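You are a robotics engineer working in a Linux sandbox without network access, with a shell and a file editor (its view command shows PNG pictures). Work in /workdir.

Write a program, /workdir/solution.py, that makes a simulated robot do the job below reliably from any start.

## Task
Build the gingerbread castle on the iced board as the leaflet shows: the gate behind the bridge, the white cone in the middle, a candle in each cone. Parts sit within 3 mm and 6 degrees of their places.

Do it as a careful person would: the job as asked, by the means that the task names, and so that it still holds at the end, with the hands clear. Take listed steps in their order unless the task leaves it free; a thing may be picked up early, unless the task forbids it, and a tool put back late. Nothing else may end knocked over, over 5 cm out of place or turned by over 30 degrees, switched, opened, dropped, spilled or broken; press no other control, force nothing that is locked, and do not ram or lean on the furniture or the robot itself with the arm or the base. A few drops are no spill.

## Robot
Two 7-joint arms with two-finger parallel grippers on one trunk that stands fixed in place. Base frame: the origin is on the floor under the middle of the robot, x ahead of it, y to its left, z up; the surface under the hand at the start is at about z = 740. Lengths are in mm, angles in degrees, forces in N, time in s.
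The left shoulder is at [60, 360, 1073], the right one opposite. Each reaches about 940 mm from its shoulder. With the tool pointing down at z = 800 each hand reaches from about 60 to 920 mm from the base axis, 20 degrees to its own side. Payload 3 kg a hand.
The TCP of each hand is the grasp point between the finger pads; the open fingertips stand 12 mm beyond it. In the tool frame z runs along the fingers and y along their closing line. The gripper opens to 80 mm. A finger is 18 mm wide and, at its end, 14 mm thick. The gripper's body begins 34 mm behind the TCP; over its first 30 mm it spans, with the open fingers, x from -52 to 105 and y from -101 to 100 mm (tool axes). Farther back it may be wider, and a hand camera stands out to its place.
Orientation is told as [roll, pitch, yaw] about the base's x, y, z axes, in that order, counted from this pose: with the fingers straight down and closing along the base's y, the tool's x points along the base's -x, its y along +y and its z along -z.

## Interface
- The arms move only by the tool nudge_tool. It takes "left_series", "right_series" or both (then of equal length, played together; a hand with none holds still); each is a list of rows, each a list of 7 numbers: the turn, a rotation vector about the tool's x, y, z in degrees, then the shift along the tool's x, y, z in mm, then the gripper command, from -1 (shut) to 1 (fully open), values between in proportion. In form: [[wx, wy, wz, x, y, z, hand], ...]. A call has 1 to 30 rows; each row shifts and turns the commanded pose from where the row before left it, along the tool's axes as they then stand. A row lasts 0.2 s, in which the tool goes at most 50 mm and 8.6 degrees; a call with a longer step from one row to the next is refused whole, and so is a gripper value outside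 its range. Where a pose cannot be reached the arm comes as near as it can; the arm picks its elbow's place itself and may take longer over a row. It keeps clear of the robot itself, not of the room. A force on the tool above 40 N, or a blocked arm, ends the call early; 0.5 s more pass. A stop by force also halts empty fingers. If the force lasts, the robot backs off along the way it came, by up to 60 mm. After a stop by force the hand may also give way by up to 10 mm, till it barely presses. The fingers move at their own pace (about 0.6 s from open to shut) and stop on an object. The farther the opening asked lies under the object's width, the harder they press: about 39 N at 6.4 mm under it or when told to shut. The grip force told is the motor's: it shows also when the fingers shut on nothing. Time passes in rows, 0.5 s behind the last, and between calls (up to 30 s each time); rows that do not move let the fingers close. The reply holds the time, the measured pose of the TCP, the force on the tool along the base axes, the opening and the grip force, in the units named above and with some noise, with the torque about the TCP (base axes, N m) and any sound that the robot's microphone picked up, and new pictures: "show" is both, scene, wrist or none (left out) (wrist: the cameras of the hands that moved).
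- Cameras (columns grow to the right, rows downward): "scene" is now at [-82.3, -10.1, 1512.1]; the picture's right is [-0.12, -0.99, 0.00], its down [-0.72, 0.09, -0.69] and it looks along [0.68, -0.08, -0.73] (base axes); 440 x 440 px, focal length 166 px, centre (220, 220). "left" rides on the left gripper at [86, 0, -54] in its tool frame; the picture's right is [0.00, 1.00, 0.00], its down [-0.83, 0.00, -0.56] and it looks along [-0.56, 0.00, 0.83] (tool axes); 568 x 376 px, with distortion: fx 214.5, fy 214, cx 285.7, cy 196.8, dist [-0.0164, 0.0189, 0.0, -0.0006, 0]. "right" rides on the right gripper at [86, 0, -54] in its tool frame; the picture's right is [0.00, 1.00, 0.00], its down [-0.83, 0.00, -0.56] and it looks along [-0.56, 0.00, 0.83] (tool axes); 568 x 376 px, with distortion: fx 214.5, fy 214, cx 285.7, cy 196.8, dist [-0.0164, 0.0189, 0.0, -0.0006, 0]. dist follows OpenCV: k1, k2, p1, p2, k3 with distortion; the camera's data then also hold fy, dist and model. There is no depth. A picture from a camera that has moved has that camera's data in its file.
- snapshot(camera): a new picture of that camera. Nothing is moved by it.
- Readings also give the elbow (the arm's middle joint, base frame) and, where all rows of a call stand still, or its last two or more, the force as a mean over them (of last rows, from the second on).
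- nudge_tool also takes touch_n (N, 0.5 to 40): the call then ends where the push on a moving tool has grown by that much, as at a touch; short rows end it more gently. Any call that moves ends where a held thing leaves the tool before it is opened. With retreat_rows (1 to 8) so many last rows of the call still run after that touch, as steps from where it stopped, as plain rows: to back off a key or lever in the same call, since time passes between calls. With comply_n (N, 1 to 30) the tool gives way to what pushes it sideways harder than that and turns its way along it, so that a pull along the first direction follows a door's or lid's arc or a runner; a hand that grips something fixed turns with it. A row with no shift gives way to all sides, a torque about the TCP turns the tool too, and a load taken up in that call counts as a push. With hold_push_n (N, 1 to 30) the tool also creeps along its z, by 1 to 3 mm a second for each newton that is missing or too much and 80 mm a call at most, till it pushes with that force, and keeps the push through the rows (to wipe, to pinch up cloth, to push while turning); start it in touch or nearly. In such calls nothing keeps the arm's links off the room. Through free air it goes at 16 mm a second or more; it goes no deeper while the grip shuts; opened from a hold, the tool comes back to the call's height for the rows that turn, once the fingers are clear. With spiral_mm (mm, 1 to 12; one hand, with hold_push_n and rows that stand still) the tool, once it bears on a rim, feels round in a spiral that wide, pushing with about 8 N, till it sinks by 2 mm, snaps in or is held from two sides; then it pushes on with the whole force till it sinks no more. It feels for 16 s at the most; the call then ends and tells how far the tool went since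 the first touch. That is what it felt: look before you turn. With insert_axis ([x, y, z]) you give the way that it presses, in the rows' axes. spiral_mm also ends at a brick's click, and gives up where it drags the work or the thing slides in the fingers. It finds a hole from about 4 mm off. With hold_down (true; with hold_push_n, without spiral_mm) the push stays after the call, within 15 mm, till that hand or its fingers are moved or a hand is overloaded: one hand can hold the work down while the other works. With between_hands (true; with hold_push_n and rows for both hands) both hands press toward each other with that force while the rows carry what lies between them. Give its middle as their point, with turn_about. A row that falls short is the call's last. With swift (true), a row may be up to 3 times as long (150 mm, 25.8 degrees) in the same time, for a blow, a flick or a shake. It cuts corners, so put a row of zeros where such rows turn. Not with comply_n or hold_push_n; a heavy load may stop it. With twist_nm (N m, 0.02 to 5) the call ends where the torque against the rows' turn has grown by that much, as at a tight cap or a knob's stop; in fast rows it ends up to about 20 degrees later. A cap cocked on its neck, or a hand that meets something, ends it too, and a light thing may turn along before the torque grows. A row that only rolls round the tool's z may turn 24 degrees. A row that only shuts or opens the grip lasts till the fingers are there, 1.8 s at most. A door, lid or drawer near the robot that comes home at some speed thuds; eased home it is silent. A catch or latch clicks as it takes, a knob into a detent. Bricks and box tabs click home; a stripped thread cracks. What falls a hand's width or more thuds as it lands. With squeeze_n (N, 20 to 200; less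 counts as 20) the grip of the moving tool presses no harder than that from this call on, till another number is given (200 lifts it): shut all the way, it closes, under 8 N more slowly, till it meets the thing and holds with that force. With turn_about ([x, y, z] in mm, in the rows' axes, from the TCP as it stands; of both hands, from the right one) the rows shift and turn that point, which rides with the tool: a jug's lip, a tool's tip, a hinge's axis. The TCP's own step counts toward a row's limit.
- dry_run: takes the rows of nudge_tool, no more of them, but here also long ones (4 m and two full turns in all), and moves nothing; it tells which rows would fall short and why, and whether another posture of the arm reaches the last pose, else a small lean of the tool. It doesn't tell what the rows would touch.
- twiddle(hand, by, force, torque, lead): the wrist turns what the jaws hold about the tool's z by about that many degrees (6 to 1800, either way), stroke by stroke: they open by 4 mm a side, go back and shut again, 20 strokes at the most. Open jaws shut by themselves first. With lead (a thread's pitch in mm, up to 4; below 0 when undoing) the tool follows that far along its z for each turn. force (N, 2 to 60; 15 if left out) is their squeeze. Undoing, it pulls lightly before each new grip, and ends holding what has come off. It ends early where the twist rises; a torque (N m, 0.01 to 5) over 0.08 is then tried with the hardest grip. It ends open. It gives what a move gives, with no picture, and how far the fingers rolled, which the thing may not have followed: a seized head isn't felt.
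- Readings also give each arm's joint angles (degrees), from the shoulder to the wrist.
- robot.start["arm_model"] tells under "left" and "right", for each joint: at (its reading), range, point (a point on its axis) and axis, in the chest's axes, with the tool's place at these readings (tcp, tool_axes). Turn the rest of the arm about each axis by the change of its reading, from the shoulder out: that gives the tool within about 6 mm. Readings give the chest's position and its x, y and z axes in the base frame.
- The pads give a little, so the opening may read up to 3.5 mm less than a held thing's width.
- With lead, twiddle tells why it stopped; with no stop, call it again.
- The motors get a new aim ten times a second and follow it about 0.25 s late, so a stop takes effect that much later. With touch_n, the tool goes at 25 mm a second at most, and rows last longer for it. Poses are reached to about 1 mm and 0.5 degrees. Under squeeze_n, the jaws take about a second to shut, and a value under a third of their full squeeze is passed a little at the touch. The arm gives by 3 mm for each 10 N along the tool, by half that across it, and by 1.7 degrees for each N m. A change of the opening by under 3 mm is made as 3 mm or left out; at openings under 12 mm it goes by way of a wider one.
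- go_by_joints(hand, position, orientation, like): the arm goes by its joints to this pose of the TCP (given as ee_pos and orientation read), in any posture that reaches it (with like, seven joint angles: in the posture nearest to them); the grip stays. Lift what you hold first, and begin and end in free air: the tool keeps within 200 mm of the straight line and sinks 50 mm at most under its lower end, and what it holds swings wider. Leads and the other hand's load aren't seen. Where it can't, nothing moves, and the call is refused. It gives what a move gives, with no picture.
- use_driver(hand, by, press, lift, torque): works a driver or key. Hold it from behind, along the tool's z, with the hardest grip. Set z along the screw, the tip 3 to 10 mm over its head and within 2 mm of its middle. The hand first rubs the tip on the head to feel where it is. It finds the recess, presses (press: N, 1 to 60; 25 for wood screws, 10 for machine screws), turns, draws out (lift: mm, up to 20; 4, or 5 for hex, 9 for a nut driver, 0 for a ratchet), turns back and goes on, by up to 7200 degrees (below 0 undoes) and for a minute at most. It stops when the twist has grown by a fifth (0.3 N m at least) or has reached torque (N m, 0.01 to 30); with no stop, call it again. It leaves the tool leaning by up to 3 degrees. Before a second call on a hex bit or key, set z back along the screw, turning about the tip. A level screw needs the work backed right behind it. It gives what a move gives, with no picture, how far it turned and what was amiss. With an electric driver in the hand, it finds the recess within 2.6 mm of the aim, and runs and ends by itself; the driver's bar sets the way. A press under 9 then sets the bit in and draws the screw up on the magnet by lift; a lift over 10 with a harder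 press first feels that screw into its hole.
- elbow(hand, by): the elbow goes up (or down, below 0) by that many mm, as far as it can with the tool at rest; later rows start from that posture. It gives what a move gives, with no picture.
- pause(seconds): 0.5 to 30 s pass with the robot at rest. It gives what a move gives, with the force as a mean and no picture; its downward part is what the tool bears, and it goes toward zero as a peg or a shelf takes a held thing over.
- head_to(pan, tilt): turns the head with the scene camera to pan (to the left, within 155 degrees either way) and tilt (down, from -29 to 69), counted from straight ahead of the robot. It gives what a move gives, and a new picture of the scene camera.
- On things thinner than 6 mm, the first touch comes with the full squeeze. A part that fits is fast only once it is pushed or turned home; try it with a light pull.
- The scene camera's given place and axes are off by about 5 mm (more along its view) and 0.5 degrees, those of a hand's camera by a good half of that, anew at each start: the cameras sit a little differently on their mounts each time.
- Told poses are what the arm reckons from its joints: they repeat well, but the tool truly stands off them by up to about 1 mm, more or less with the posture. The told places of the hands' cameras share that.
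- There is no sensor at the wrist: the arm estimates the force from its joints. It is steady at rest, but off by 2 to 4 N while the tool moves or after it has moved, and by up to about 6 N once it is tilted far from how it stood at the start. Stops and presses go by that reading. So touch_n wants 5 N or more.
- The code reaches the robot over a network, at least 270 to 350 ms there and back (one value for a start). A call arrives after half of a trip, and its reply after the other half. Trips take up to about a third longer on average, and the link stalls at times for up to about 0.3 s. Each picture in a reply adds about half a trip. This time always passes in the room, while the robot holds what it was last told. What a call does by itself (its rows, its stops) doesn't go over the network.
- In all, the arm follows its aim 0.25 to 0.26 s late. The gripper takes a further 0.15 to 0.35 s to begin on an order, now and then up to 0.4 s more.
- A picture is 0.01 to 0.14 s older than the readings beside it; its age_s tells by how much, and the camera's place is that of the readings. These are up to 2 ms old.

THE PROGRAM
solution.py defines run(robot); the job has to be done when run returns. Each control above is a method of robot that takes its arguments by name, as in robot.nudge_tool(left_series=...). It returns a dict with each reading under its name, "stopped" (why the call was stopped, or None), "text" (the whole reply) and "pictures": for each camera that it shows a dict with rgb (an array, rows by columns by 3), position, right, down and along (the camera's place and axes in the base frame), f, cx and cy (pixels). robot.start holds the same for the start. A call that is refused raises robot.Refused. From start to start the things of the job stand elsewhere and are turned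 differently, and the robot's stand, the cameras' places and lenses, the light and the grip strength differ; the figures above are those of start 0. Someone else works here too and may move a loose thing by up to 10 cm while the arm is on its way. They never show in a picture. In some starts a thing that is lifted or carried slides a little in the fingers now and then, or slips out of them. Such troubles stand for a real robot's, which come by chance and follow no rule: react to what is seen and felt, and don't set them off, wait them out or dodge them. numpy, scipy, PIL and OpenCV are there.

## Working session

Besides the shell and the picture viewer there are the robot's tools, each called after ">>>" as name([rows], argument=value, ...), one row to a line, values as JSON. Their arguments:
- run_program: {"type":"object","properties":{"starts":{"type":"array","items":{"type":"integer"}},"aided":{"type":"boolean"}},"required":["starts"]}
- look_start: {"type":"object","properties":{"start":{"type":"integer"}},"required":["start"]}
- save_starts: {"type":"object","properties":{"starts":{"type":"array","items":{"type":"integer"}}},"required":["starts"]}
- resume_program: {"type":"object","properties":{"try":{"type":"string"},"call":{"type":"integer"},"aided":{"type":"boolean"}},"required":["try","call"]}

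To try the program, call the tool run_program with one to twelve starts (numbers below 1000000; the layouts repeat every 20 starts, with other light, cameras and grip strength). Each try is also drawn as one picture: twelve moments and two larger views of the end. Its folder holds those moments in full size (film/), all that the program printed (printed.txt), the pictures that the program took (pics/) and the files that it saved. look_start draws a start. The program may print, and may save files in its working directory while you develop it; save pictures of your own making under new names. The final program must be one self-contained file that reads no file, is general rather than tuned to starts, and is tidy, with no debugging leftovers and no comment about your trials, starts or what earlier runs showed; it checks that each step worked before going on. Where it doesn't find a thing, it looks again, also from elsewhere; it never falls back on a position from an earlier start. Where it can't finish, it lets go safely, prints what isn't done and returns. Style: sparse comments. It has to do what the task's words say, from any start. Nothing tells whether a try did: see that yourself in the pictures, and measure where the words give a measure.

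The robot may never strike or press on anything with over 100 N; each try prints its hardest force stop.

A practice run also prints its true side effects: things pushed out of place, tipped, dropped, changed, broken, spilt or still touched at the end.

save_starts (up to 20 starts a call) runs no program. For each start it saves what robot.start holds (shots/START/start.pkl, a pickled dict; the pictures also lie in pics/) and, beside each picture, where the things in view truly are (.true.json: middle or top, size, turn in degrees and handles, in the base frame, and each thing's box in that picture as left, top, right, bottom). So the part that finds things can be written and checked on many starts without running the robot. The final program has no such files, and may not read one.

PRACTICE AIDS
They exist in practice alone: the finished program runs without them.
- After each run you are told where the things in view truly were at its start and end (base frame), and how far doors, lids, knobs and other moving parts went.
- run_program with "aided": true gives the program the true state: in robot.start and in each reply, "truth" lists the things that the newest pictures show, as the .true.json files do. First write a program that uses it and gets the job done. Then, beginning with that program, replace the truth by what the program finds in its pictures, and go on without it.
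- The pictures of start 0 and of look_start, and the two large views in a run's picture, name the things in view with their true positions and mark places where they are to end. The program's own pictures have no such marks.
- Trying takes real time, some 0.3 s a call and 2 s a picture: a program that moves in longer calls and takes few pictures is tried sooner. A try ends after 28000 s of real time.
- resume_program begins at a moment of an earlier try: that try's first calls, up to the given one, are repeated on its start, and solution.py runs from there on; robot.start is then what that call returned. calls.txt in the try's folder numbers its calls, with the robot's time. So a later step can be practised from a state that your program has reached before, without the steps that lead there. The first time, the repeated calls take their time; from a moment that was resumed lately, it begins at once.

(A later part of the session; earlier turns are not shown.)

```bash
cd /workdir; cat src/10_base.py src/20_shapes.py src/50_arm.py
```

```text
"""Builds the gingerbread castle, guided by the hand cameras. Lengths in mm, angles in degrees."""
import collections
import contextlib
import dataclasses
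import functools
import itertools

import cv2
import numpy as np
from scipy import ndimage
from scipy.spatial.transform import Rotation

TABLE = 740.0
TRAY = TABLE + 4
ICING = TABLE + 18
CRUISE = TABLE + 250
LYING = 60.0
UP = np.array([0.0, 0.0, 1.0])
TOOL_DOWN = np.diag([-1.0, 1.0, -1.0, 1.0])
LENS = np.array([86.0, 0.0, -54.0])
LENS_AXIS = np.array([-0.56, 0.0, 0.83])
SIDE = {"left": 1, "right": -1}


class Trouble(Exception):
    """A step did not work; it may be tried again after a new look."""


# ---------------------------------------------------------------- frames

def frame(at=(0, 0, 0), yaw=0.0, pitch=0.0, roll=0.0):
    T = np.eye(4)
    T[:3, :3] = Rotation.from_euler("xyz", [roll, pitch, yaw], degrees=True).as_matrix()
    T[:3, 3] = at
    return T


def twist(v):
    """The frame of a shift v[:3] and a rotation vector v[3:]."""
    T = np.eye(4)
    T[:3, :3] = cv2.Rodrigues(np.radians(np.asarray(v[3:], float)))[0]
    T[:3, 3] = v[:3]
    return T


def untwist(T):
    return np.r_[T[:3, 3], Rotation.from_matrix(T[:3, :3]).as_rotvec(degrees=True)]


def inverse(T):
    out = np.eye(4)
    out[:3, :3] = T[:3, :3].T
    out[:3, 3] = -T[:3, :3].T @ T[:3, 3]
    return out


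def apply(T, points):
    return np.asarray(points, float) @ T[:3, :3].T + T[:3, 3]


def shifted(T, by):
    out = T.copy()
    out[:3, 3] += by
    return out


def at_height(T, z):
    return shifted(T, UP * (z - T[2, 3]))


def unit(v):
    return v / (np.linalg.norm(v, axis=-1, keepdims=True) + 1e-12)


def wrap(angle):
    return (angle + 180) % 360 - 180


def heading(v):
    return np.degrees(np.arctan2(v[1], v[0]))


def angle_between(a, b):
    return np.degrees(np.arccos(np.clip(np.dot(unit(a), unit(b)), -1, 1)))


def tilt(T):
    return angle_between(T[:3, 2], UP)


def upright(T, z):
    return frame((*T[:2, 3], z), heading(T[:3, 0]))


def tool_pose(at, yaw=0.0, pitch=0.0):
    return frame(at, yaw, pitch) @ TOOL_DOWN


def camera_pose(target, distance, yaw, pitch):
    """The tool pose from which the hand camera looks at target."""
    T = tool_pose(target, yaw, pitch)
    return shifted(T, -T[:3, :3] @ (LENS + LENS_AXIS * distance))


# ---------------------------------------------------------------- shapes

def oblong(w, d, cut=0.0):
    x, y = w / 2, d / 2
    corner = [(x, y - cut), (x - cut, y)] if cut else [(x, y)]
    half = corner + [(-a, b) for a, b in corner[::-1]]
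    return np.array(half + [(-a, -b) for a, b in half])


def circle(r, n=28):
    a = np.arange(n) * 2 * np.pi / n
    return r * np.c_[np.cos(a), np.sin(a)]


def along(a, b, step):
    n = max(1, int(round(np.linalg.norm(b - a) / step)))
    return a + ((np.arange(n) + 0.5) / n)[:, None] * (b - a)


class Solid:
    """A convex body through a stack of (height, outline) rings."""

    def __init__(self, colour, rings, at=(0, 0, 0), step=3.0):
        self.colour = colour
        V = np.array([np.c_[o, np.full(len(o), z)] for z, o in rings]) + at
        side = unit(np.cross(np.roll(V, -1, 1)[:-1] - V[:-1], V[1:] - V[:-1]))
        cap = np.broadcast_to(UP, V[:1].shape)
        faces = np.concatenate([-cap, side, cap])
        self.corners = V.reshape(-1, 3)
        self.normals = np.unique(faces.reshape(-1, 3).round(5), axis=0)
        self.offsets = (self.corners @ self.normals.T).max(0)
        self.middle = self.corners.mean(0)
        self.radius = np.linalg.norm(self.corners - self.middle, axis=1).max()
        edges = []
        for k, i in np.ndindex(V.shape[:2]):
            ends = [(V[k, (i + 1) % V.shape[1]], faces[k, i])]
            if k + 1 < len(V):
                ends.append((V[k + 1, i], side[k, i - 1]))
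            for end, other in ends:
                if np.linalg.norm(end - V[k, i]) > 1.4:
                    edges += [(p, unit(end - V[k, i]), faces[k + 1, i], other)
                              for p in along(V[k, i], end, step)]
        self.edges = np.array(edges)
        self.girth = -2 * self.distance(self.middle)
        box = np.random.default_rng(0).uniform(self.corners.min(0), self.corners.max(0), (400, 3))
        self.inner = box[self.distance(box) < -self.girth / 6][:100]

    def distance(self, points):
        return (points @ self.normals.T - self.offsets).max(-1)

    def hides(self, eye, points, grow):
        ray = points - eye
        length = np.linalg.norm(ray, axis=1)
        to = self.middle - eye
        hidden = to @ to - (ray @ to / length) ** 2 < (self.radius + 2) ** 2
        if not hidden.any():
            return hidden
        rate = ray[hidden] @ self.normals.T
        t = (self.offsets + grow - self.normals @ eye) / np.where(abs(rate) < 1e-9, 1e-9, rate)
        enter = np.where(rate < 0, t, 0).max(1)
        leave = np.where(rate >= 0, t, 9).min(1)
        hidden[hidden] = (enter < leave) & (enter < 1 - 3 / length[hidden])
        return hidden


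def block(colour, w, d, z0, z1, at=(0, 0, 0), step=3.0):
    return Solid(colour, [(z0, oblong(w, d)), (z1, oblong(w, d))], at, step)


def turned(colour, profile, n=28, step=2.0):
    return Solid(colour, [(z, circle(r, n)) for z, r in profile], step=step)


class Shape:
    """Solids with their foot at the origin, and outlines painted on upward faces."""

    def __init__(self, solids, painted=()):
        self.solids = solids
        self.edges = np.vstack([s.edges for s in solids] + [e for _, e in painted])
        self.corners = np.vstack([s.corners for s in solids] or [self.edges[:, 0]])
        self.probes = np.vstack([self.edges[:, 0]] + [s.middle for s in solids])
        self.height = self.corners[:, 2].max()
        self.middle = (self.corners.min(0) + self.corners.max(0)) / 2
        self.radius = np.linalg.norm(self.corners - self.middle, axis=1).max()
        self.colours = np.array([s.colour for s in solids for _ in s.edges] + [c for c, e in painted for _ in e])
        self.painted = np.arange(len(self.edges)) >= sum(len(s.edges) for s in solids)

    def distance(self, pose, points):
        local = apply(inverse(pose), points)
        return np.min([s.distance(local) for s in self.solids], axis=0)

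    def hides(self, pose, eye, points, grow):
        back = inverse(pose)
        eye, points = apply(back, eye), apply(back, points)
        hidden = np.zeros(len(points), bool)
        if (unit(points - eye) @ (self.middle - eye) > 0).any():
            for solid in self.solids:
                hidden |= solid.hides(eye, points, grow)
        return hidden


def rim(w, d, at, radius, side):
    """The border of a patch with round corners, for the icing inside it (side 1) or round it (side -1)."""
    arcs = np.radians(np.arange(0, 360, 90)[:, None] + np.linspace(0, 90, 4))
    centres = oblong(w - 2 * radius, d - 2 * radius)
    points = (centres[:, None] + radius * np.stack([np.cos(arcs), np.sin(arcs)], -1)).reshape(-1, 2)
    points = np.c_[points, np.zeros(len(points))] + at
    edges = [(p, unit(b - a), UP, side * np.cross(unit(b - a), UP))
             for a, b in zip(points, np.roll(points, -1, 0)) if np.linalg.norm(b - a) > 2
             for p in along(a, b, 3 if side < 0 else 8)]
    return "icing", np.array(edges)


def pad_shape(opening):
    """The borders of the dark finger pads in the tool frame."""
    edges = []
    for s in (1, -1):
        for a, b, face, out in (((9, 9.5, -3), (9, 9.5, 8), (1, 0, 0), (0, 1, 0)),
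                                ((9, 1, 9.7), (9, 8, 9.7), (1, 0, 0), (0, 0, 1))):
            a, b = (np.array([a, b]) + (0, opening / 2, 0)) * (1, s, 1)
            edges += [(p, unit(b - a), face, np.multiply(out, (1, s, 1))) for p in along(a, b, 0.7)]
    return Shape([], [("pad", np.array(edges))])


def tower_shape(w, h):
    body = Solid("crust", [(z, oblong(w - less, w - less, 1)) for z, less in ((0, 1.2), (0.9, 0), (h - 1.3, 0), (h, 2.6))])
    return Shape([body, turned("white", [(h, 10.5), (h + 6, 10.5), (h + 8, 8.4)])])


def panel_shape(colour, half, foot, top, centres):
    """A panel with arches of that colour painted on both faces."""
    solids = [block("crust", 99, 5.8, 0, 57.8, step=2)]
    solids += [block("crust", 9.8, 5.8, 57.8, 65.8, (x, 0, 0), 2) for x in (-33, -11, 11, 33)]
    arch = np.vstack([[(half, foot)], circle(half, 12)[:7] + (0, top - half), [(-half, foot)]])
    edges = []
    for x, side in itertools.product(centres, (1, -1)):
        points = np.insert(arch + (x, 0), 1, 2.9 * side, axis=1)
        edges += [(p, unit(b - a), (0, side, 0), np.cross((0, -1, 0), unit(a - b)))
                  for a, b in zip(points, points[1:]) for p in along(a, b, 1.5)]
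    return Shape(solids, [(colour, np.array(edges))])


def cone_shape(band):
    return Shape([turned("wafer", [(12.7, 15.3), (49.2, 6.9)]), turned(band, [(0, 16.1), (12.7, 16.1)])])


@functools.lru_cache(None)
def hand_shape(opening, whole=True):
    """The hand in the tool frame: the whole of it, or the part that its camera sees."""
    solids = [block("", 38, 202, -100, -36, step=7)]
    if whole:
        solids += [block("", 64, 64, -200, -95, step=9), block("", 26, 42, -83, -43, (-40, 0, 0), 5),
                   Solid("", [(-85, oblong(4, 28) + (93, 0)), (-66, oblong(38, 28) + (93, 0)),
                              (-48, oblong(4, 28) + (92, 0))], step=5),
                   Solid("", [(-100, oblong(4, 14) + (30, 0)), (-89, oblong(30, 14) + (38, 0)),
                              (-70, oblong(4, 14) + (82, 0))], step=6)]
    for s in (1, -1):
        def section(w, inner, outer):
            return oblong(w, outer - inner) + (0, s * (opening + inner + outer) / 2)
        solids += [Solid("", [(-9, section(18, 0, 14)), (9.5, section(18, 0, 12))]),
                   Solid("", [(-24, section(20, 14, 26)), (-8, section(18, 7, 14))]),
                   Solid("", [(-36, section(21, 11, 27)), (-23, section(20, 13, 26))])]
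    return Shape(solids)


# The castle's frame lies on the icing over the middle pocket; the bridge is on its -y side.
SPAN = 62.0
POCKET_DEPTH = 6.0
BRIDGE_AT = np.array([0.0, -91.0, 0.0])
CORNERS = [np.array([x * SPAN, y * SPAN, 0]) for x, y in ((-1, -1), (1, -1), (1, 1), (-1, 1))]
POCKETS = [(37.7, 37.7, c) for c in CORNERS] + [(49.7, 49.7, np.zeros(3)), (32, 46, BRIDGE_AT)]
MOATS = [(75.6, 21, np.array([x, -95.3, 0])) for x in (-54.4, 54.4)]
BOARD_MIDDLE = np.array([0.0, -21.9, 0.0])
BOARD = Shape([block("", 199.6, 235.4, -POCKET_DEPTH, 0, BOARD_MIDDLE, 6)],
              [rim(199.6, 235.4, BOARD_MIDDLE, 8, 1)]
              + [rim(*p, 1, -1) for p in POCKETS] + [rim(*m, 6, -1) for m in MOATS])
TRAY_SIZE = np.array([322.0, 270.0])
RIMS = Shape([block("", 6, 270, 0, 13, (x, 0, 0), 8) for x in (-158, 158)]
             + [block("", 322, 6, 0, 13, (0, y, 0), 8) for y in (-132, 132)])
SHAPES = {
    "keep": tower_shape(48, 105),
    "tower": tower_shape(35.9, 85),
    "wall": panel_shape("window", 6.5, 20, 42.5, (-20, 20)),
    "gate": panel_shape("dark", 12.6, 8, 41, (0,)),
    "pink cone": cone_shape("pink"),
    "white cone": cone_shape("white"),
    "bridge": Shape([Solid("dark", [(0, oblong(29.8, 44)), (11, oblong(29.8, 44)), (16.1, oblong(28.2, 41.5))], step=2)]),
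    "candle": Shape([turned("blue", [(0, 2.95), (53.2, 2.95), (56, 2)], 12, 1.5)]),
}


# ---------------------------------------------------------------- arms

class Arm:
    SQUEEZE = 20
    STRAIN = 100

    def __init__(self, robot, name):
        self.robot, self.name, self.side = robot, name, SIDE[name]
        self.shoulder = np.array([60.0, 360.0 * self.side, 1073.0])
        self.room = self.load = self.hold = None
        self.note(robot.start)
        self.asked = self.opening
        self.mount = inverse(self.tool) @ told_pose(robot.start["pictures"][name])
        self.balance = NEUTRAL

    def note(self, reply):
        roll, pitch, yaw = reply[self.name + "_orientation"]
        self.tool = frame(reply[self.name + "_ee_pos"], yaw, pitch, roll) @ TOOL_DOWN
        self.opening = reply[self.name + "_opening"]
        self.joints = np.array(reply[self.name + "_joint angles"])
        if self.load:
            self.load.pose = self.tool @ self.hold

    @property
    def home(self):
        return tool_pose(self.room.home(self.side))

    @property
    def parked(self):
        return np.linalg.norm((self.tool - self.home)[:3, 3]) < 10

    def bearing(self, point):
        return heading(point - self.shoulder)

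    def angles(self, pose):
        """Roll, pitch and yaw of a tool pose, and the yaw's offset from the middle of the wrist's range."""
        roll, pitch, yaw = Rotation.from_matrix((pose @ TOOL_DOWN)[:3, :3]).as_euler("xyz", degrees=True)
        middle = self.bearing(pose[:3, 3]) - 45 * self.side
        return roll, pitch, middle + wrap(yaw - middle), wrap(yaw - middle)

    def stretch(self, pose):
        axis = pose[:3, 2]
        flange = pose[:3, 3] - 207 * axis - self.shoulder
        return np.linalg.norm(flange - 88 * unit(flange - axis * (flange @ axis)))

    def effort(self, pose):
        """How awkward a tool pose is, also when raised; infinite if out of reach or too near the room or other arm."""
        stretch = max(self.stretch(pose), self.stretch(at_height(pose, CRUISE)))
        lean = 180 - tilt(pose)
        if stretch > 722 or self.stretch(pose) < 240 or lean > 58:
            return np.inf
        turn, gap = abs(self.angles(pose)[3]), self.room.gap(pose)
        wrist = pose[:3, 3] - 207 * pose[:3, 2]
        if turn > 152 or gap < 8 or np.linalg.norm((wrist - self.room.home(-self.side))[:2]) < 125:
            return np.inf
        reach = max(0, stretch - 680) / 5 + self.STRAIN * (stretch > 703)
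        return 1.5 * (lean / 10) ** 2 + reach + (turn / 100) ** 4 + max(0, 30 - gap) / 8

    def between(self, start, goal, pace, turn=8.0):
        """Poses on the way from start to goal; at a brisk pace they ease in and out."""
        a, b = (np.r_[p[:3, 3], self.angles(p)[:3]] for p in (start, goal))
        n = int(np.ceil(max(np.linalg.norm((b - a)[:3]) / pace, np.abs(b - a)[3:].sum() / turn, 1e-3)))
        steps = np.r_[0.4, np.ones(n), 0.4] if 10 < pace < 100 else np.ones(n)
        return [frame(x[:3], x[5], x[4], x[3]) @ TOOL_DOWN for x in a + np.outer(np.cumsum(steps) / steps.sum(), b - a)]

    def rows(self, path, *paces):
        poses = [self.tool]
        for goal in path:
            poses += self.between(poses[-1], goal, *paces)
        steps = [untwist(inverse(a) @ b).tolist() for a, b in zip(poses, poses[1:])]
        return [[*step[3:], *step[:3], self.grip] for step in steps]

    @property
    def grip(self):
        return float(np.clip(self.asked / 40 - 1, -1, 1))

    def send(self, rows, **options):
        try:
            reply = self.robot.nudge_tool(**{self.name + "_series": rows}, squeeze_n=self.SQUEEZE, **options)
        except self.robot.Refused as refusal:
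            raise Trouble(f"a move was refused: {refusal}")
        self.note(reply)
        if self.load and self.opening < 2.5:
            raise Trouble(f"the {self.load.kind} has slipped out of the hand")
        return reply

    def straighten(self):
        """Takes back the sideways swing that the elbow gathers as the hand turns; the hand stays."""
        swing = self.joints[2] + 6 * self.side
        if abs(swing) > 12:
            roll, pitch, yaw, _ = self.angles(self.tool)
            like = self.joints + swing * np.array([1.0, 0, -1.1, 0, 0, 0, 0])
            with contextlib.suppress(self.robot.Refused):
                self.note(self.robot.go_by_joints(hand=self.name, position=self.tool[:3, 3].tolist(),
                                                  orientation=[roll, pitch, wrap(yaw)], like=like.tolist()))

    def can_follow(self, path):
        rows = self.rows(path, 400, 100)
        try:
            return "every row is in reach" in self.robot.dry_run(**{self.name + "_series": rows})["text"]
        except self.robot.Refused:
            return False

    def move(self, *path, pace=45):
        rows = self.rows(path, pace)
        for i in range(0, len(rows), 30):
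            stopped = self.send(rows[i:i + 30])["stopped"]
            if stopped:
                raise Trouble(f"the {self.name} arm was stopped: {stopped}")
        miss = untwist(inverse(self.tool) @ path[-1])
        if np.linalg.norm(miss[:3]) > 8 or np.linalg.norm(miss[3:]) > 3:
            raise Trouble(f"the {self.name} arm fell short")

    def feel(self, *path, pace=2, force=6):
        """Moves slowly and tells whether a touch ended the move."""
        rows = self.rows(path, pace, 2)
        return any(self.send(rows[i:i + 30], touch_n=force)["stopped"] for i in range(0, len(rows), 30))

    def reach(self, *path):
        """Moves slowly and tells whether it got there. It tries twice, as the force reading can feign a touch."""
        return any(not self.feel(*way, pace=5, force=8) or np.linalg.norm((self.tool - way[-1])[:3, 3]) < 2.5
                   for way in (path, path[-1:]))

    def set_opening(self, opening):
        self.asked = opening
        self.send([[0, 0, 0, 0, 0, 0, self.grip]])

    def look(self):
        picture = self.send([[0, 0, 0, 0, 0, 0, self.grip]], show="wrist")["pictures"][self.name]
        return View(picture, self.tool @ self.mount, self.balance, self.tool, self.opening)
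```

```bash
cd /workdir; cat src/70_build.py
```

```text
# ---------------------------------------------------------------- the job

HELD = (0.5, 0.4, 0.4, 0.4, 0.6, 0.5)
SLID = (1.5, 0.4, 3, 0.4, 4, 0.5)
MEETING = (470, 0, 1010)
PULL = 38
NUDGES = [(0, 0), (0, 0), (0, 1.2), (0, -1.2), (1.2, 0), (-1.2, 0), (1.3, 1.3), (-1.3, -1.3), (1.3, -1.3), (-1.3, 1.3)]


class Builder(Scene):
    def __init__(self, robot):
        super().__init__(robot)
        self.failures = collections.Counter()
        self.job, self.begun = None, False

    def burden(self, arm, thing, grasp):
        return 3 * max(0, self.failures[arm, thing.kind, grasp] - 1) + 0.5 * arm.parked

    def within_reach(self, place):
        """Tells whether an arm that can get hold of the part will also be at ease at its place."""
        part, arms = PARTS[place.kind], self.arms
        built = [(SHAPES[p.kind], self.board @ p.pose) for p in self.places if p.step < place.step]
        if part.socket:
            arms = [self.nearest_arm(pose[:3, 3]) for kind, pose in self.sockets if kind == place.kind][:1] or arms
        return any(stance(arm, part, self.board @ place.pose, grasp, part.after, built, part.slack).cost < 20
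                   for grasp in part.grasps for arm in arms)

    def pull_board(self):
        """Draws the empty board a little nearer, with the fingertips in its middle pocket."""
        arm = self.nearest_arm(self.centre)
        self.follow_board([self.look_at(arm, self.centre, 0, 0, 240)])
        tool = min((self.board @ tool_pose(UP * 2, yaw) for yaw in range(0, 360, 90)), key=lambda p: abs(arm.angles(p)[3]))
        arm.asked = 0
        self.travel(arm, shifted(tool, UP * 20))
        arm.feel(tool)
        if (arm.tool - tool)[2, 3] < 4:
            tool = shifted(tool, UP * 3.5)
            arm.move(tool)
            arm.feel(shifted(tool, (-PULL - 16, 0, 0)), pace=4, force=20)
            self.set_board(shifted(self.board, (min(0, (arm.tool - tool)[0, 3] + 16), 0, 0)))
        arm.move(shifted(arm.tool, (4, 0, 0)), shifted(arm.tool, (4, 0, 30)), pace=10)
        self.follow_board([self.look_at(arm, self.centre, 0, 0, 240)])

    def rests(self, thing, near):
        """Free poses on the trays where a part can be left, the nearest first."""
        part, others = PARTS[thing.kind], self.bodies(thing)
        if part.socket:
            poses, room = [pose for kind, pose in self.sockets if PARTS[kind].socket == part.socket], 3
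        else:
            yaws = [0] if part.symmetry > 4 else range(0, 360 // part.symmetry, 45)
            spots = list(itertools.product(np.linspace(-114, 114, 7), np.linspace(-90, 90, 7), [TRAY - TABLE]))
            poses, room = [tray @ frame(spot, yaw) for tray in self.trays for spot in spots for yaw in yaws], 25
            others += [(SHAPES[kind], pose) for kind, pose in self.sockets]
        poses.sort(key=lambda pose: np.linalg.norm((pose - near)[:3, 3]))
        return (pose for pose in poses if gap_between(thing.shape, pose, others, room) >= room)

    def plan_direct(self, things, target):
        best = Transfer(np.inf)
        for thing in things:
            plan = plan_transfer(self.arms, thing, [target], self.obstacles(thing), self.burden, best.cost)
            best = plan if plan.arm else best
        return best

    def plan_relay(self, things, target, onward):
        """A transfer to a free spot of a tray; with onward, one from where the part can be taken to target."""
        best = Transfer(np.inf)
        for thing in things:
            others, patience = self.obstacles(thing), 16
            if best.cost < 6 or thing.lying or not self.plan_direct([thing], thing.pose).arm:
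                continue
            for rest in itertools.islice(self.rests(thing, target), 96):
                more, patience = 0.0, patience - (best.arm is not None)
                if onward:
                    more = plan_transfer(self.arms, Thing(thing.kind, rest), [target], others, self.burden, best.cost).cost
                first = plan_transfer(self.arms, thing, [rest], others, self.burden, best.cost - more) if more < best.cost else best
                if first.cost + more < best.cost:
                    best = dataclasses.replace(first, cost=first.cost + more)
                if best.cost < 6 or not patience:
                    break
        return best

    def plan_raising(self, thing, place):
        """For a part that lies: a transfer to where the other hand takes it by its top, and that hand's transfer."""
        best, others = Transfer(np.inf), self.obstacles(thing)
        goals = [(place, [self.board @ place.pose])] * (thing.kind == place.kind)
        goals.append((None, list(itertools.islice(self.rests(thing, self.board), 60))))
        for (giver, taker), swing, lean in itertools.product((self.arms, self.arms[::-1]), (0, 35, -35), (45, 55)):
            held = frame(MEETING, 90 * taker.side + swing, lean) @ frame(-thing.shape.middle)
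            first = plan_transfer([giver], thing, [held @ frame(yaw=90 * k) for k in range(4)], others, self.burden, best.cost)
            for goal, targets in goals if first.arm else ():
                hand = hand_shape(PARTS[thing.kind].after), shifted(first.put.tool, 5 * held[:3, 2])
                cost = first.cost + 30 * (goal is None)
                second = plan_transfer([taker], Thing(thing.kind, first.put.pose), targets, [hand, *others],
                                       self.burden, best.cost - cost)
                if second.arm:
                    then = dataclasses.replace(second, thing=thing, place=goal)
                    best = dataclasses.replace(first, cost=cost + second.cost, then=then)
        return best

    def plan_clearing(self, things):
        """A transfer that takes a close neighbour away from one of the things."""
        pairs = [(other.middle - thing.middle, other) for thing in things for other in self.loose if other not in things]
        for offset, other in sorted(pairs, key=lambda pair: np.linalg.norm(pair[0])):
            if np.linalg.norm(offset) < 100 and self.failures[other] < 2:
                plan = self.plan_relay([other], shifted(other.pose, 100 * unit(offset)), False)
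                if plan.arm:
                    return plan
        return Transfer(np.inf)

    def plan(self, place):
        """A transfer that the arm can follow: to the place, or to a tray where that has to come first."""
        target = self.board @ place.pose
        things = self.in_the_way(place)[:1] or [t for t in self.loose if t.kind == place.kind]
        fitting = things[0].kind == place.kind
        for _ in range(12):
            plan = self.plan_direct(things if fitting else [], target)
            plan.place = place
            if plan.cost > (100 if PARTS[place.kind].socket else 30):
                relay = self.plan_relay(things, target, fitting)
                plan = relay if relay.cost + 15 < plan.cost else plan
            for thing in things:
                plan = self.plan_raising(thing, place) if thing.lying and not plan.arm else plan
            plan = plan if plan.arm else self.plan_clearing(things)
            if not plan.arm:
                break
            self.make_way(plan.arm)
            ends = [[shifted(s.tool, UP * 130), s.tool, shifted(s.tool, UP * 130)] for s in (plan.pick, plan.put)]
            if plan.arm.can_follow(ends[0] + ends[1]):
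                return plan
            self.failures[plan.arm, plan.thing.kind, plan.grasp] += 6
        raise Trouble(f"there is no way to bring a {place.kind} to its place")

    def confirm(self, thing, view):
        near = self.refit([view], thing, (0.5, 0.5, 0.5, 0.02, 0.02, 0.7), (3, 2))
        wide = self.refit([view], thing, (3, 3, 0.6, 0.02, 0.02, 1.5), (8, 4, 2.5, 2))
        fit = wide if wide.share > near.share + 0.1 else near
        if fit.extent > 12:
            if fit.share < 0.25:
                self.lose(thing)
                raise Trouble(f"the {thing.kind} is not where it was")
            thing.pose = fit.pose

    def expect_all(self, view, but=None):
        for gone in self.review([view], but):
            raise Trouble(f"a {gone.kind} is not where it was")

    def grip(self, arm, thing, grasp, away):
        """Goes for a thing, from that far away, and shuts the hand on it."""
        part, goal = PARTS[thing.kind], thing.pose @ grasp
        try:
            if not arm.reach(shifted(goal, away - 10 * unit(away)), goal):
                self.lose(thing)
                raise Trouble(f"the hand met something on its way to the {thing.kind}")
            if not self.held(thing):
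                self.confirm(thing, arm.look())
            if np.linalg.norm((thing.pose @ grasp - arm.tool)[:3, 3]) > 4:
                raise Trouble(f"the {thing.kind} is not between the fingers")
            if thing.lying and thing.kind == "candle":  # only fingertips that touch the ground get round it
                arm.feel(shifted(arm.tool, -UP * 8), pace=1)
            off = untwist(inverse(arm.tool) @ thing.pose @ grasp)
            arm.set_opening(0)
            if abs(arm.opening - part.width + 1) > 3:
                self.lose(thing)
                raise Trouble(f"the {thing.kind} was not gripped")
        except Trouble:
            arm.set_opening(part.before)
            arm.move(shifted(arm.tool, away), pace=15)
            raise
        arm.load, arm.hold = thing, twist(off * (1, 0, 1, 0, 1, 0)) @ inverse(grasp)

    def pick(self, plan):
        arm, thing, tool = plan.arm, plan.thing, plan.pick.tool
        thing.pose = plan.pick.pose
        self.rise(arm)
        arm.asked = PARTS[thing.kind].before
        away = UP * (max(thing.top + 32, *(t.top + 22 for t in self.loose)) - tool[2, 3])
        self.travel(arm, shifted(tool, away))
        grasp, view = inverse(thing.pose) @ tool, arm.look()
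        self.confirm(thing, view)
        self.expect_all(view, thing)
        if thing.lying and thing.kind == "candle":
            guess, thing.pose = thing.pose, identify([view], thing.kind, thing.pose, [])[1]
            if thing.pose is not guess:
                raise Trouble("the candle lies the other way round")
        self.grip(arm, thing, grasp, away)
        arm.move(shifted(arm.tool, UP * 20), pace=8)

    def hand_over(self, first, second):
        giver, taker, thing = first.arm, second.arm, first.thing
        self.travel(giver, first.put.tool)
        self.follow_load(giver, giver.look())
        thing.pose = thing.pose @ inverse(first.put.pose) @ second.pick.pose
        grasp, away = inverse(second.pick.pose) @ second.pick.tool, 70 * thing.pose[:3, 2]
        taker.asked = PARTS[thing.kind].before
        taker.move(*(shifted(thing.pose @ grasp, k * away) for k in (2, 1)))
        self.confirm(thing, taker.look())
        self.grip(taker, thing, grasp, away)
        giver.load, self.job = None, second
        giver.set_opening(PARTS[thing.kind].after)
        taker.move(shifted(taker.tool, away), pace=10)

    def follow_load(self, arm, view):
        """Finds how the load sits in the hand; it may have slid down between the fingers."""
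        thing, about = arm.load, frame(arm.tool[:3, 3], arm.angles(arm.tool)[2])

        def fit_at(drop, sigma, reaches):
            return Fit([view], [(thing.shape, shifted(thing.pose, -UP * drop))], sigma, self.obstacles(thing), reaches, about)
        fit = fit_at(0, HELD, (3, 2))
        if fit.extent < 12:
            return
        if fit.share < 0.75:
            slid = max((fit_at(drop, SLID, (6, 3, 2)) for drop in range(-6, 34, 3)), key=lambda fit: fit.share)
            if slid.share > max(0.4 + fit.share / 2, fit.share + 0.15):
                fit, thing.pose, arm.hold = slid, slid.pose, inverse(arm.tool) @ slid.pose
        if fit.share < 0.2 and presence([view], *thing.body, [])[0] < 0.3:
            raise Trouble(f"the {thing.kind} is not seen in the hand")

    def align(self, arm, target, place, height):
        """Holds the load at about that height over its target, and gives the target as last seen."""
        on_board = inverse(self.board) @ target
        for _ in range(6):
            view = arm.look()
            self.follow_load(arm, view)
            if place:
                self.follow_board([view])
                target = self.board @ on_board
            if place and place.kind == "candle":
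                cone = self.refit([view], place.on[0].thing, (1.5, 1.5, 0.3, 0.02, 0.02, 1), (3, 2, 2))
                target = shifted(target, (cone.pose - target)[:3, 3] * (1, 1, 0) * cone.plain)
            off = untwist(inverse(target) @ arm.load.pose)
            beside = np.linalg.norm(off[:2])
            if abs(off[2] - height) < 8 and beside < 2 and np.linalg.norm(off[3:]) < 1.5:
                return target
            goal = shifted(target, UP * height) @ inverse(arm.hold)
            if beside > 20:
                self.travel(arm, goal, short=True)
                continue
            way = [at_height(goal, max(goal[2, 3], arm.tool[2, 3]))] * int(beside > 4)
            way += [shifted(goal, UP * 20)] * int(off[2] > height + 30)
            if way:
                arm.move(*way, pace=25)
            if not arm.reach(goal):
                arm.move(shifted(arm.tool, UP * 20), pace=8)
        raise Trouble(f"the {arm.load.kind} does not come to rest over its place")

    def lower(self, arm, target, entry):
        """Lowers the load into its seat, as far as the hand has room, and tells whether it got there."""
        thing, part = arm.load, PARTS[arm.load.kind]
        seated = target @ inverse(arm.hold)
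        short, gap = room_for(seated, part.after, self.obstacles(thing), part.slack)
        if gap < 1:
            raise Trouble(f"the hand has no room to set the {thing.kind} in")
        goal = shifted(seated, UP * (short or -1.5))
        if arm.reach(shifted(seated, UP * (entry + 5))):
            arm.move(shifted(seated, UP * (entry + 2.5)), pace=5)
            for force in part.pushes:
                last = shifted(goal, UP * max(0, arm.tool[2, 3] - goal[2, 3] - 1))
                arm.feel(last, goal, force=force, pace=2 if entry < 20 else 4)
                if (arm.tool - seated)[2, 3] < short + part.leeway:
                    return True
        arm.move(at_height(arm.tool, max(seated[2, 3] + entry + 12, arm.tool[2, 3] + 8)), pace=8)
        return False

    def put(self, arm, target, place=None):
        thing, part = arm.load, PARTS[arm.load.kind]
        entry = part.entry if place else part.socket
        for attempt in range(6):
            if attempt % 2 == 0:
                self.travel(arm, shifted(target, UP * (entry + 14)) @ inverse(arm.hold), short=True)
            target = self.align(arm, target, place, entry + 12)
            nudge = NUDGES[self.failures[place or thing] % len(NUDGES)]
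            self.failures[place or thing] += 1
            if self.lower(arm, target @ frame((*nudge, 0)), entry):
                break
        else:
            raise Trouble(f"the {thing.kind} does not go in")
        arm.load, thing.pose, thing.place = None, target, place
        if place:
            place.thing = thing
            self.unchecked.append(place)
        arm.set_opening(part.after)
        arm.move(shifted(arm.tool, UP * 12), at_height(arm.tool, max(thing.top + 32, arm.tool[2, 3] + 20)), pace=15)
        view = arm.look()
        if place:
            self.follow_board([view])
            place.close_ups = [view] * (thing.kind == "bridge")
        self.expect_all(view)

    def deliver(self):
        if self.job.then:
            self.hand_over(self.job, self.job.then)
        self.put(self.job.arm, self.board @ self.job.seat, self.job.place)
        self.job = None

    def aside(self, arm):
        """The stance in which the load can be left on a tray; if there is none, the one in which it was taken."""
        thing, part = arm.load, PARTS[arm.load.kind]
        best = Stance(np.inf)
        for rest in itertools.islice(self.rests(thing, thing.pose), 200):
            other = stance(arm, part, rest, inverse(arm.hold), part.after, self.obstacles(thing), part.slack, best.cost)
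            best = other if other.cost < best.cost else best
        return self.job.pick if best.pose is None else best

    def let_go(self, arm):
        """Lowers the load by feel alone, over a free spot if there is one, and opens the hand."""
        thing = arm.load
        with contextlib.suppress(Trouble):
            self.travel(arm, self.aside(arm).tool, short=True)
        arm.feel(at_height(arm.tool, TABLE), pace=5, force=8)
        arm.load = None
        self.lose(thing)
        arm.set_opening(PARTS[thing.kind].after)

    def free_hands(self, setbacks):
        """Deals with a load left in a hand; the more setbacks it has had, the less is asked."""
        for arm in self.arms:
            thing, arm.load = arm.load, None
            if thing:
                arm.set_opening(0)
                if arm.opening < 2.5:
                    self.lose(thing)
                    continue
                arm.load = thing
                if setbacks < 2:
                    self.deliver()
                elif setbacks < 4 and not self.job.then:
                    self.put(arm, self.aside(arm).pose)
                else:
                    self.let_go(arm)

    def in_the_way(self, place):
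        return [t for t in self.loose if gap_between(SHAPES[place.kind], self.board @ place.pose, [t.body]) < 5]

    def next_place(self):
        def order(place):
            x, _, z = (self.board @ place.pose)[:3, 3]
            return place.step, round(z - self.board[2, 3], -1), not self.in_the_way(place), -x
        return min((p for p in self.places if not p.thing), key=order, default=None)

    def work(self):
        """Sets the parts in, and looks the castle over after each step of the leaflet."""
        if not self.begun:
            self.begun = True
            if not all(self.within_reach(place) for place in self.places if place.step < 5):
                self.pull_board()
        while (place := self.next_place()) or self.unchecked:
            if self.unchecked and (not place or place.step > self.unchecked[-1].step):
                self.inspect()
            elif self.lacking() - self.unfound or not any(t.kind == place.kind for t in self.loose):
                self.find_lacking()
            else:
                self.job = self.plan(place)
                last = self.job.then or self.job
                last.seat = inverse(self.board) @ last.put.pose
                self.pick(self.job)
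                self.deliver()

    def build(self):
        setbacks = collections.Counter()
        while sum(setbacks.values()) < 30 and max(setbacks.values(), default=0) < 5:
            try:
                self.get_to_know()
                self.free_hands(self.job.setbacks if self.job else 0)
                return self.work()
            except Trouble as trouble:
                print(f"Setback: {trouble}.")
                setbacks[str(trouble), sum(p.thing is not None for p in self.places)] += 1
                if self.job:
                    self.job.setbacks += 1
                    self.failures[self.job.arm, self.job.thing.kind, self.job.grasp] += 1

    def finish(self):
        """Leaves the hands empty and clear, and says what is not done."""
        for setbacks in (2, 4):
            with contextlib.suppress(Trouble):
                self.free_hands(setbacks)
        for arm in self.arms if self.room else ():
            with contextlib.suppress(Trouble):
                self.park(arm)
        missing = collections.Counter(p.kind for p in self.places if not p.thing)
        if missing:
            print("Not done, not in place:", ", ".join(f"{n} x {kind}" for kind, n in missing.items()))
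        else:
            print("The castle is built" + (", but its last parts are not checked." if self.unchecked else "."))


def run(robot):
    builder = Builder(robot)
    builder.build()
    builder.finish()
```

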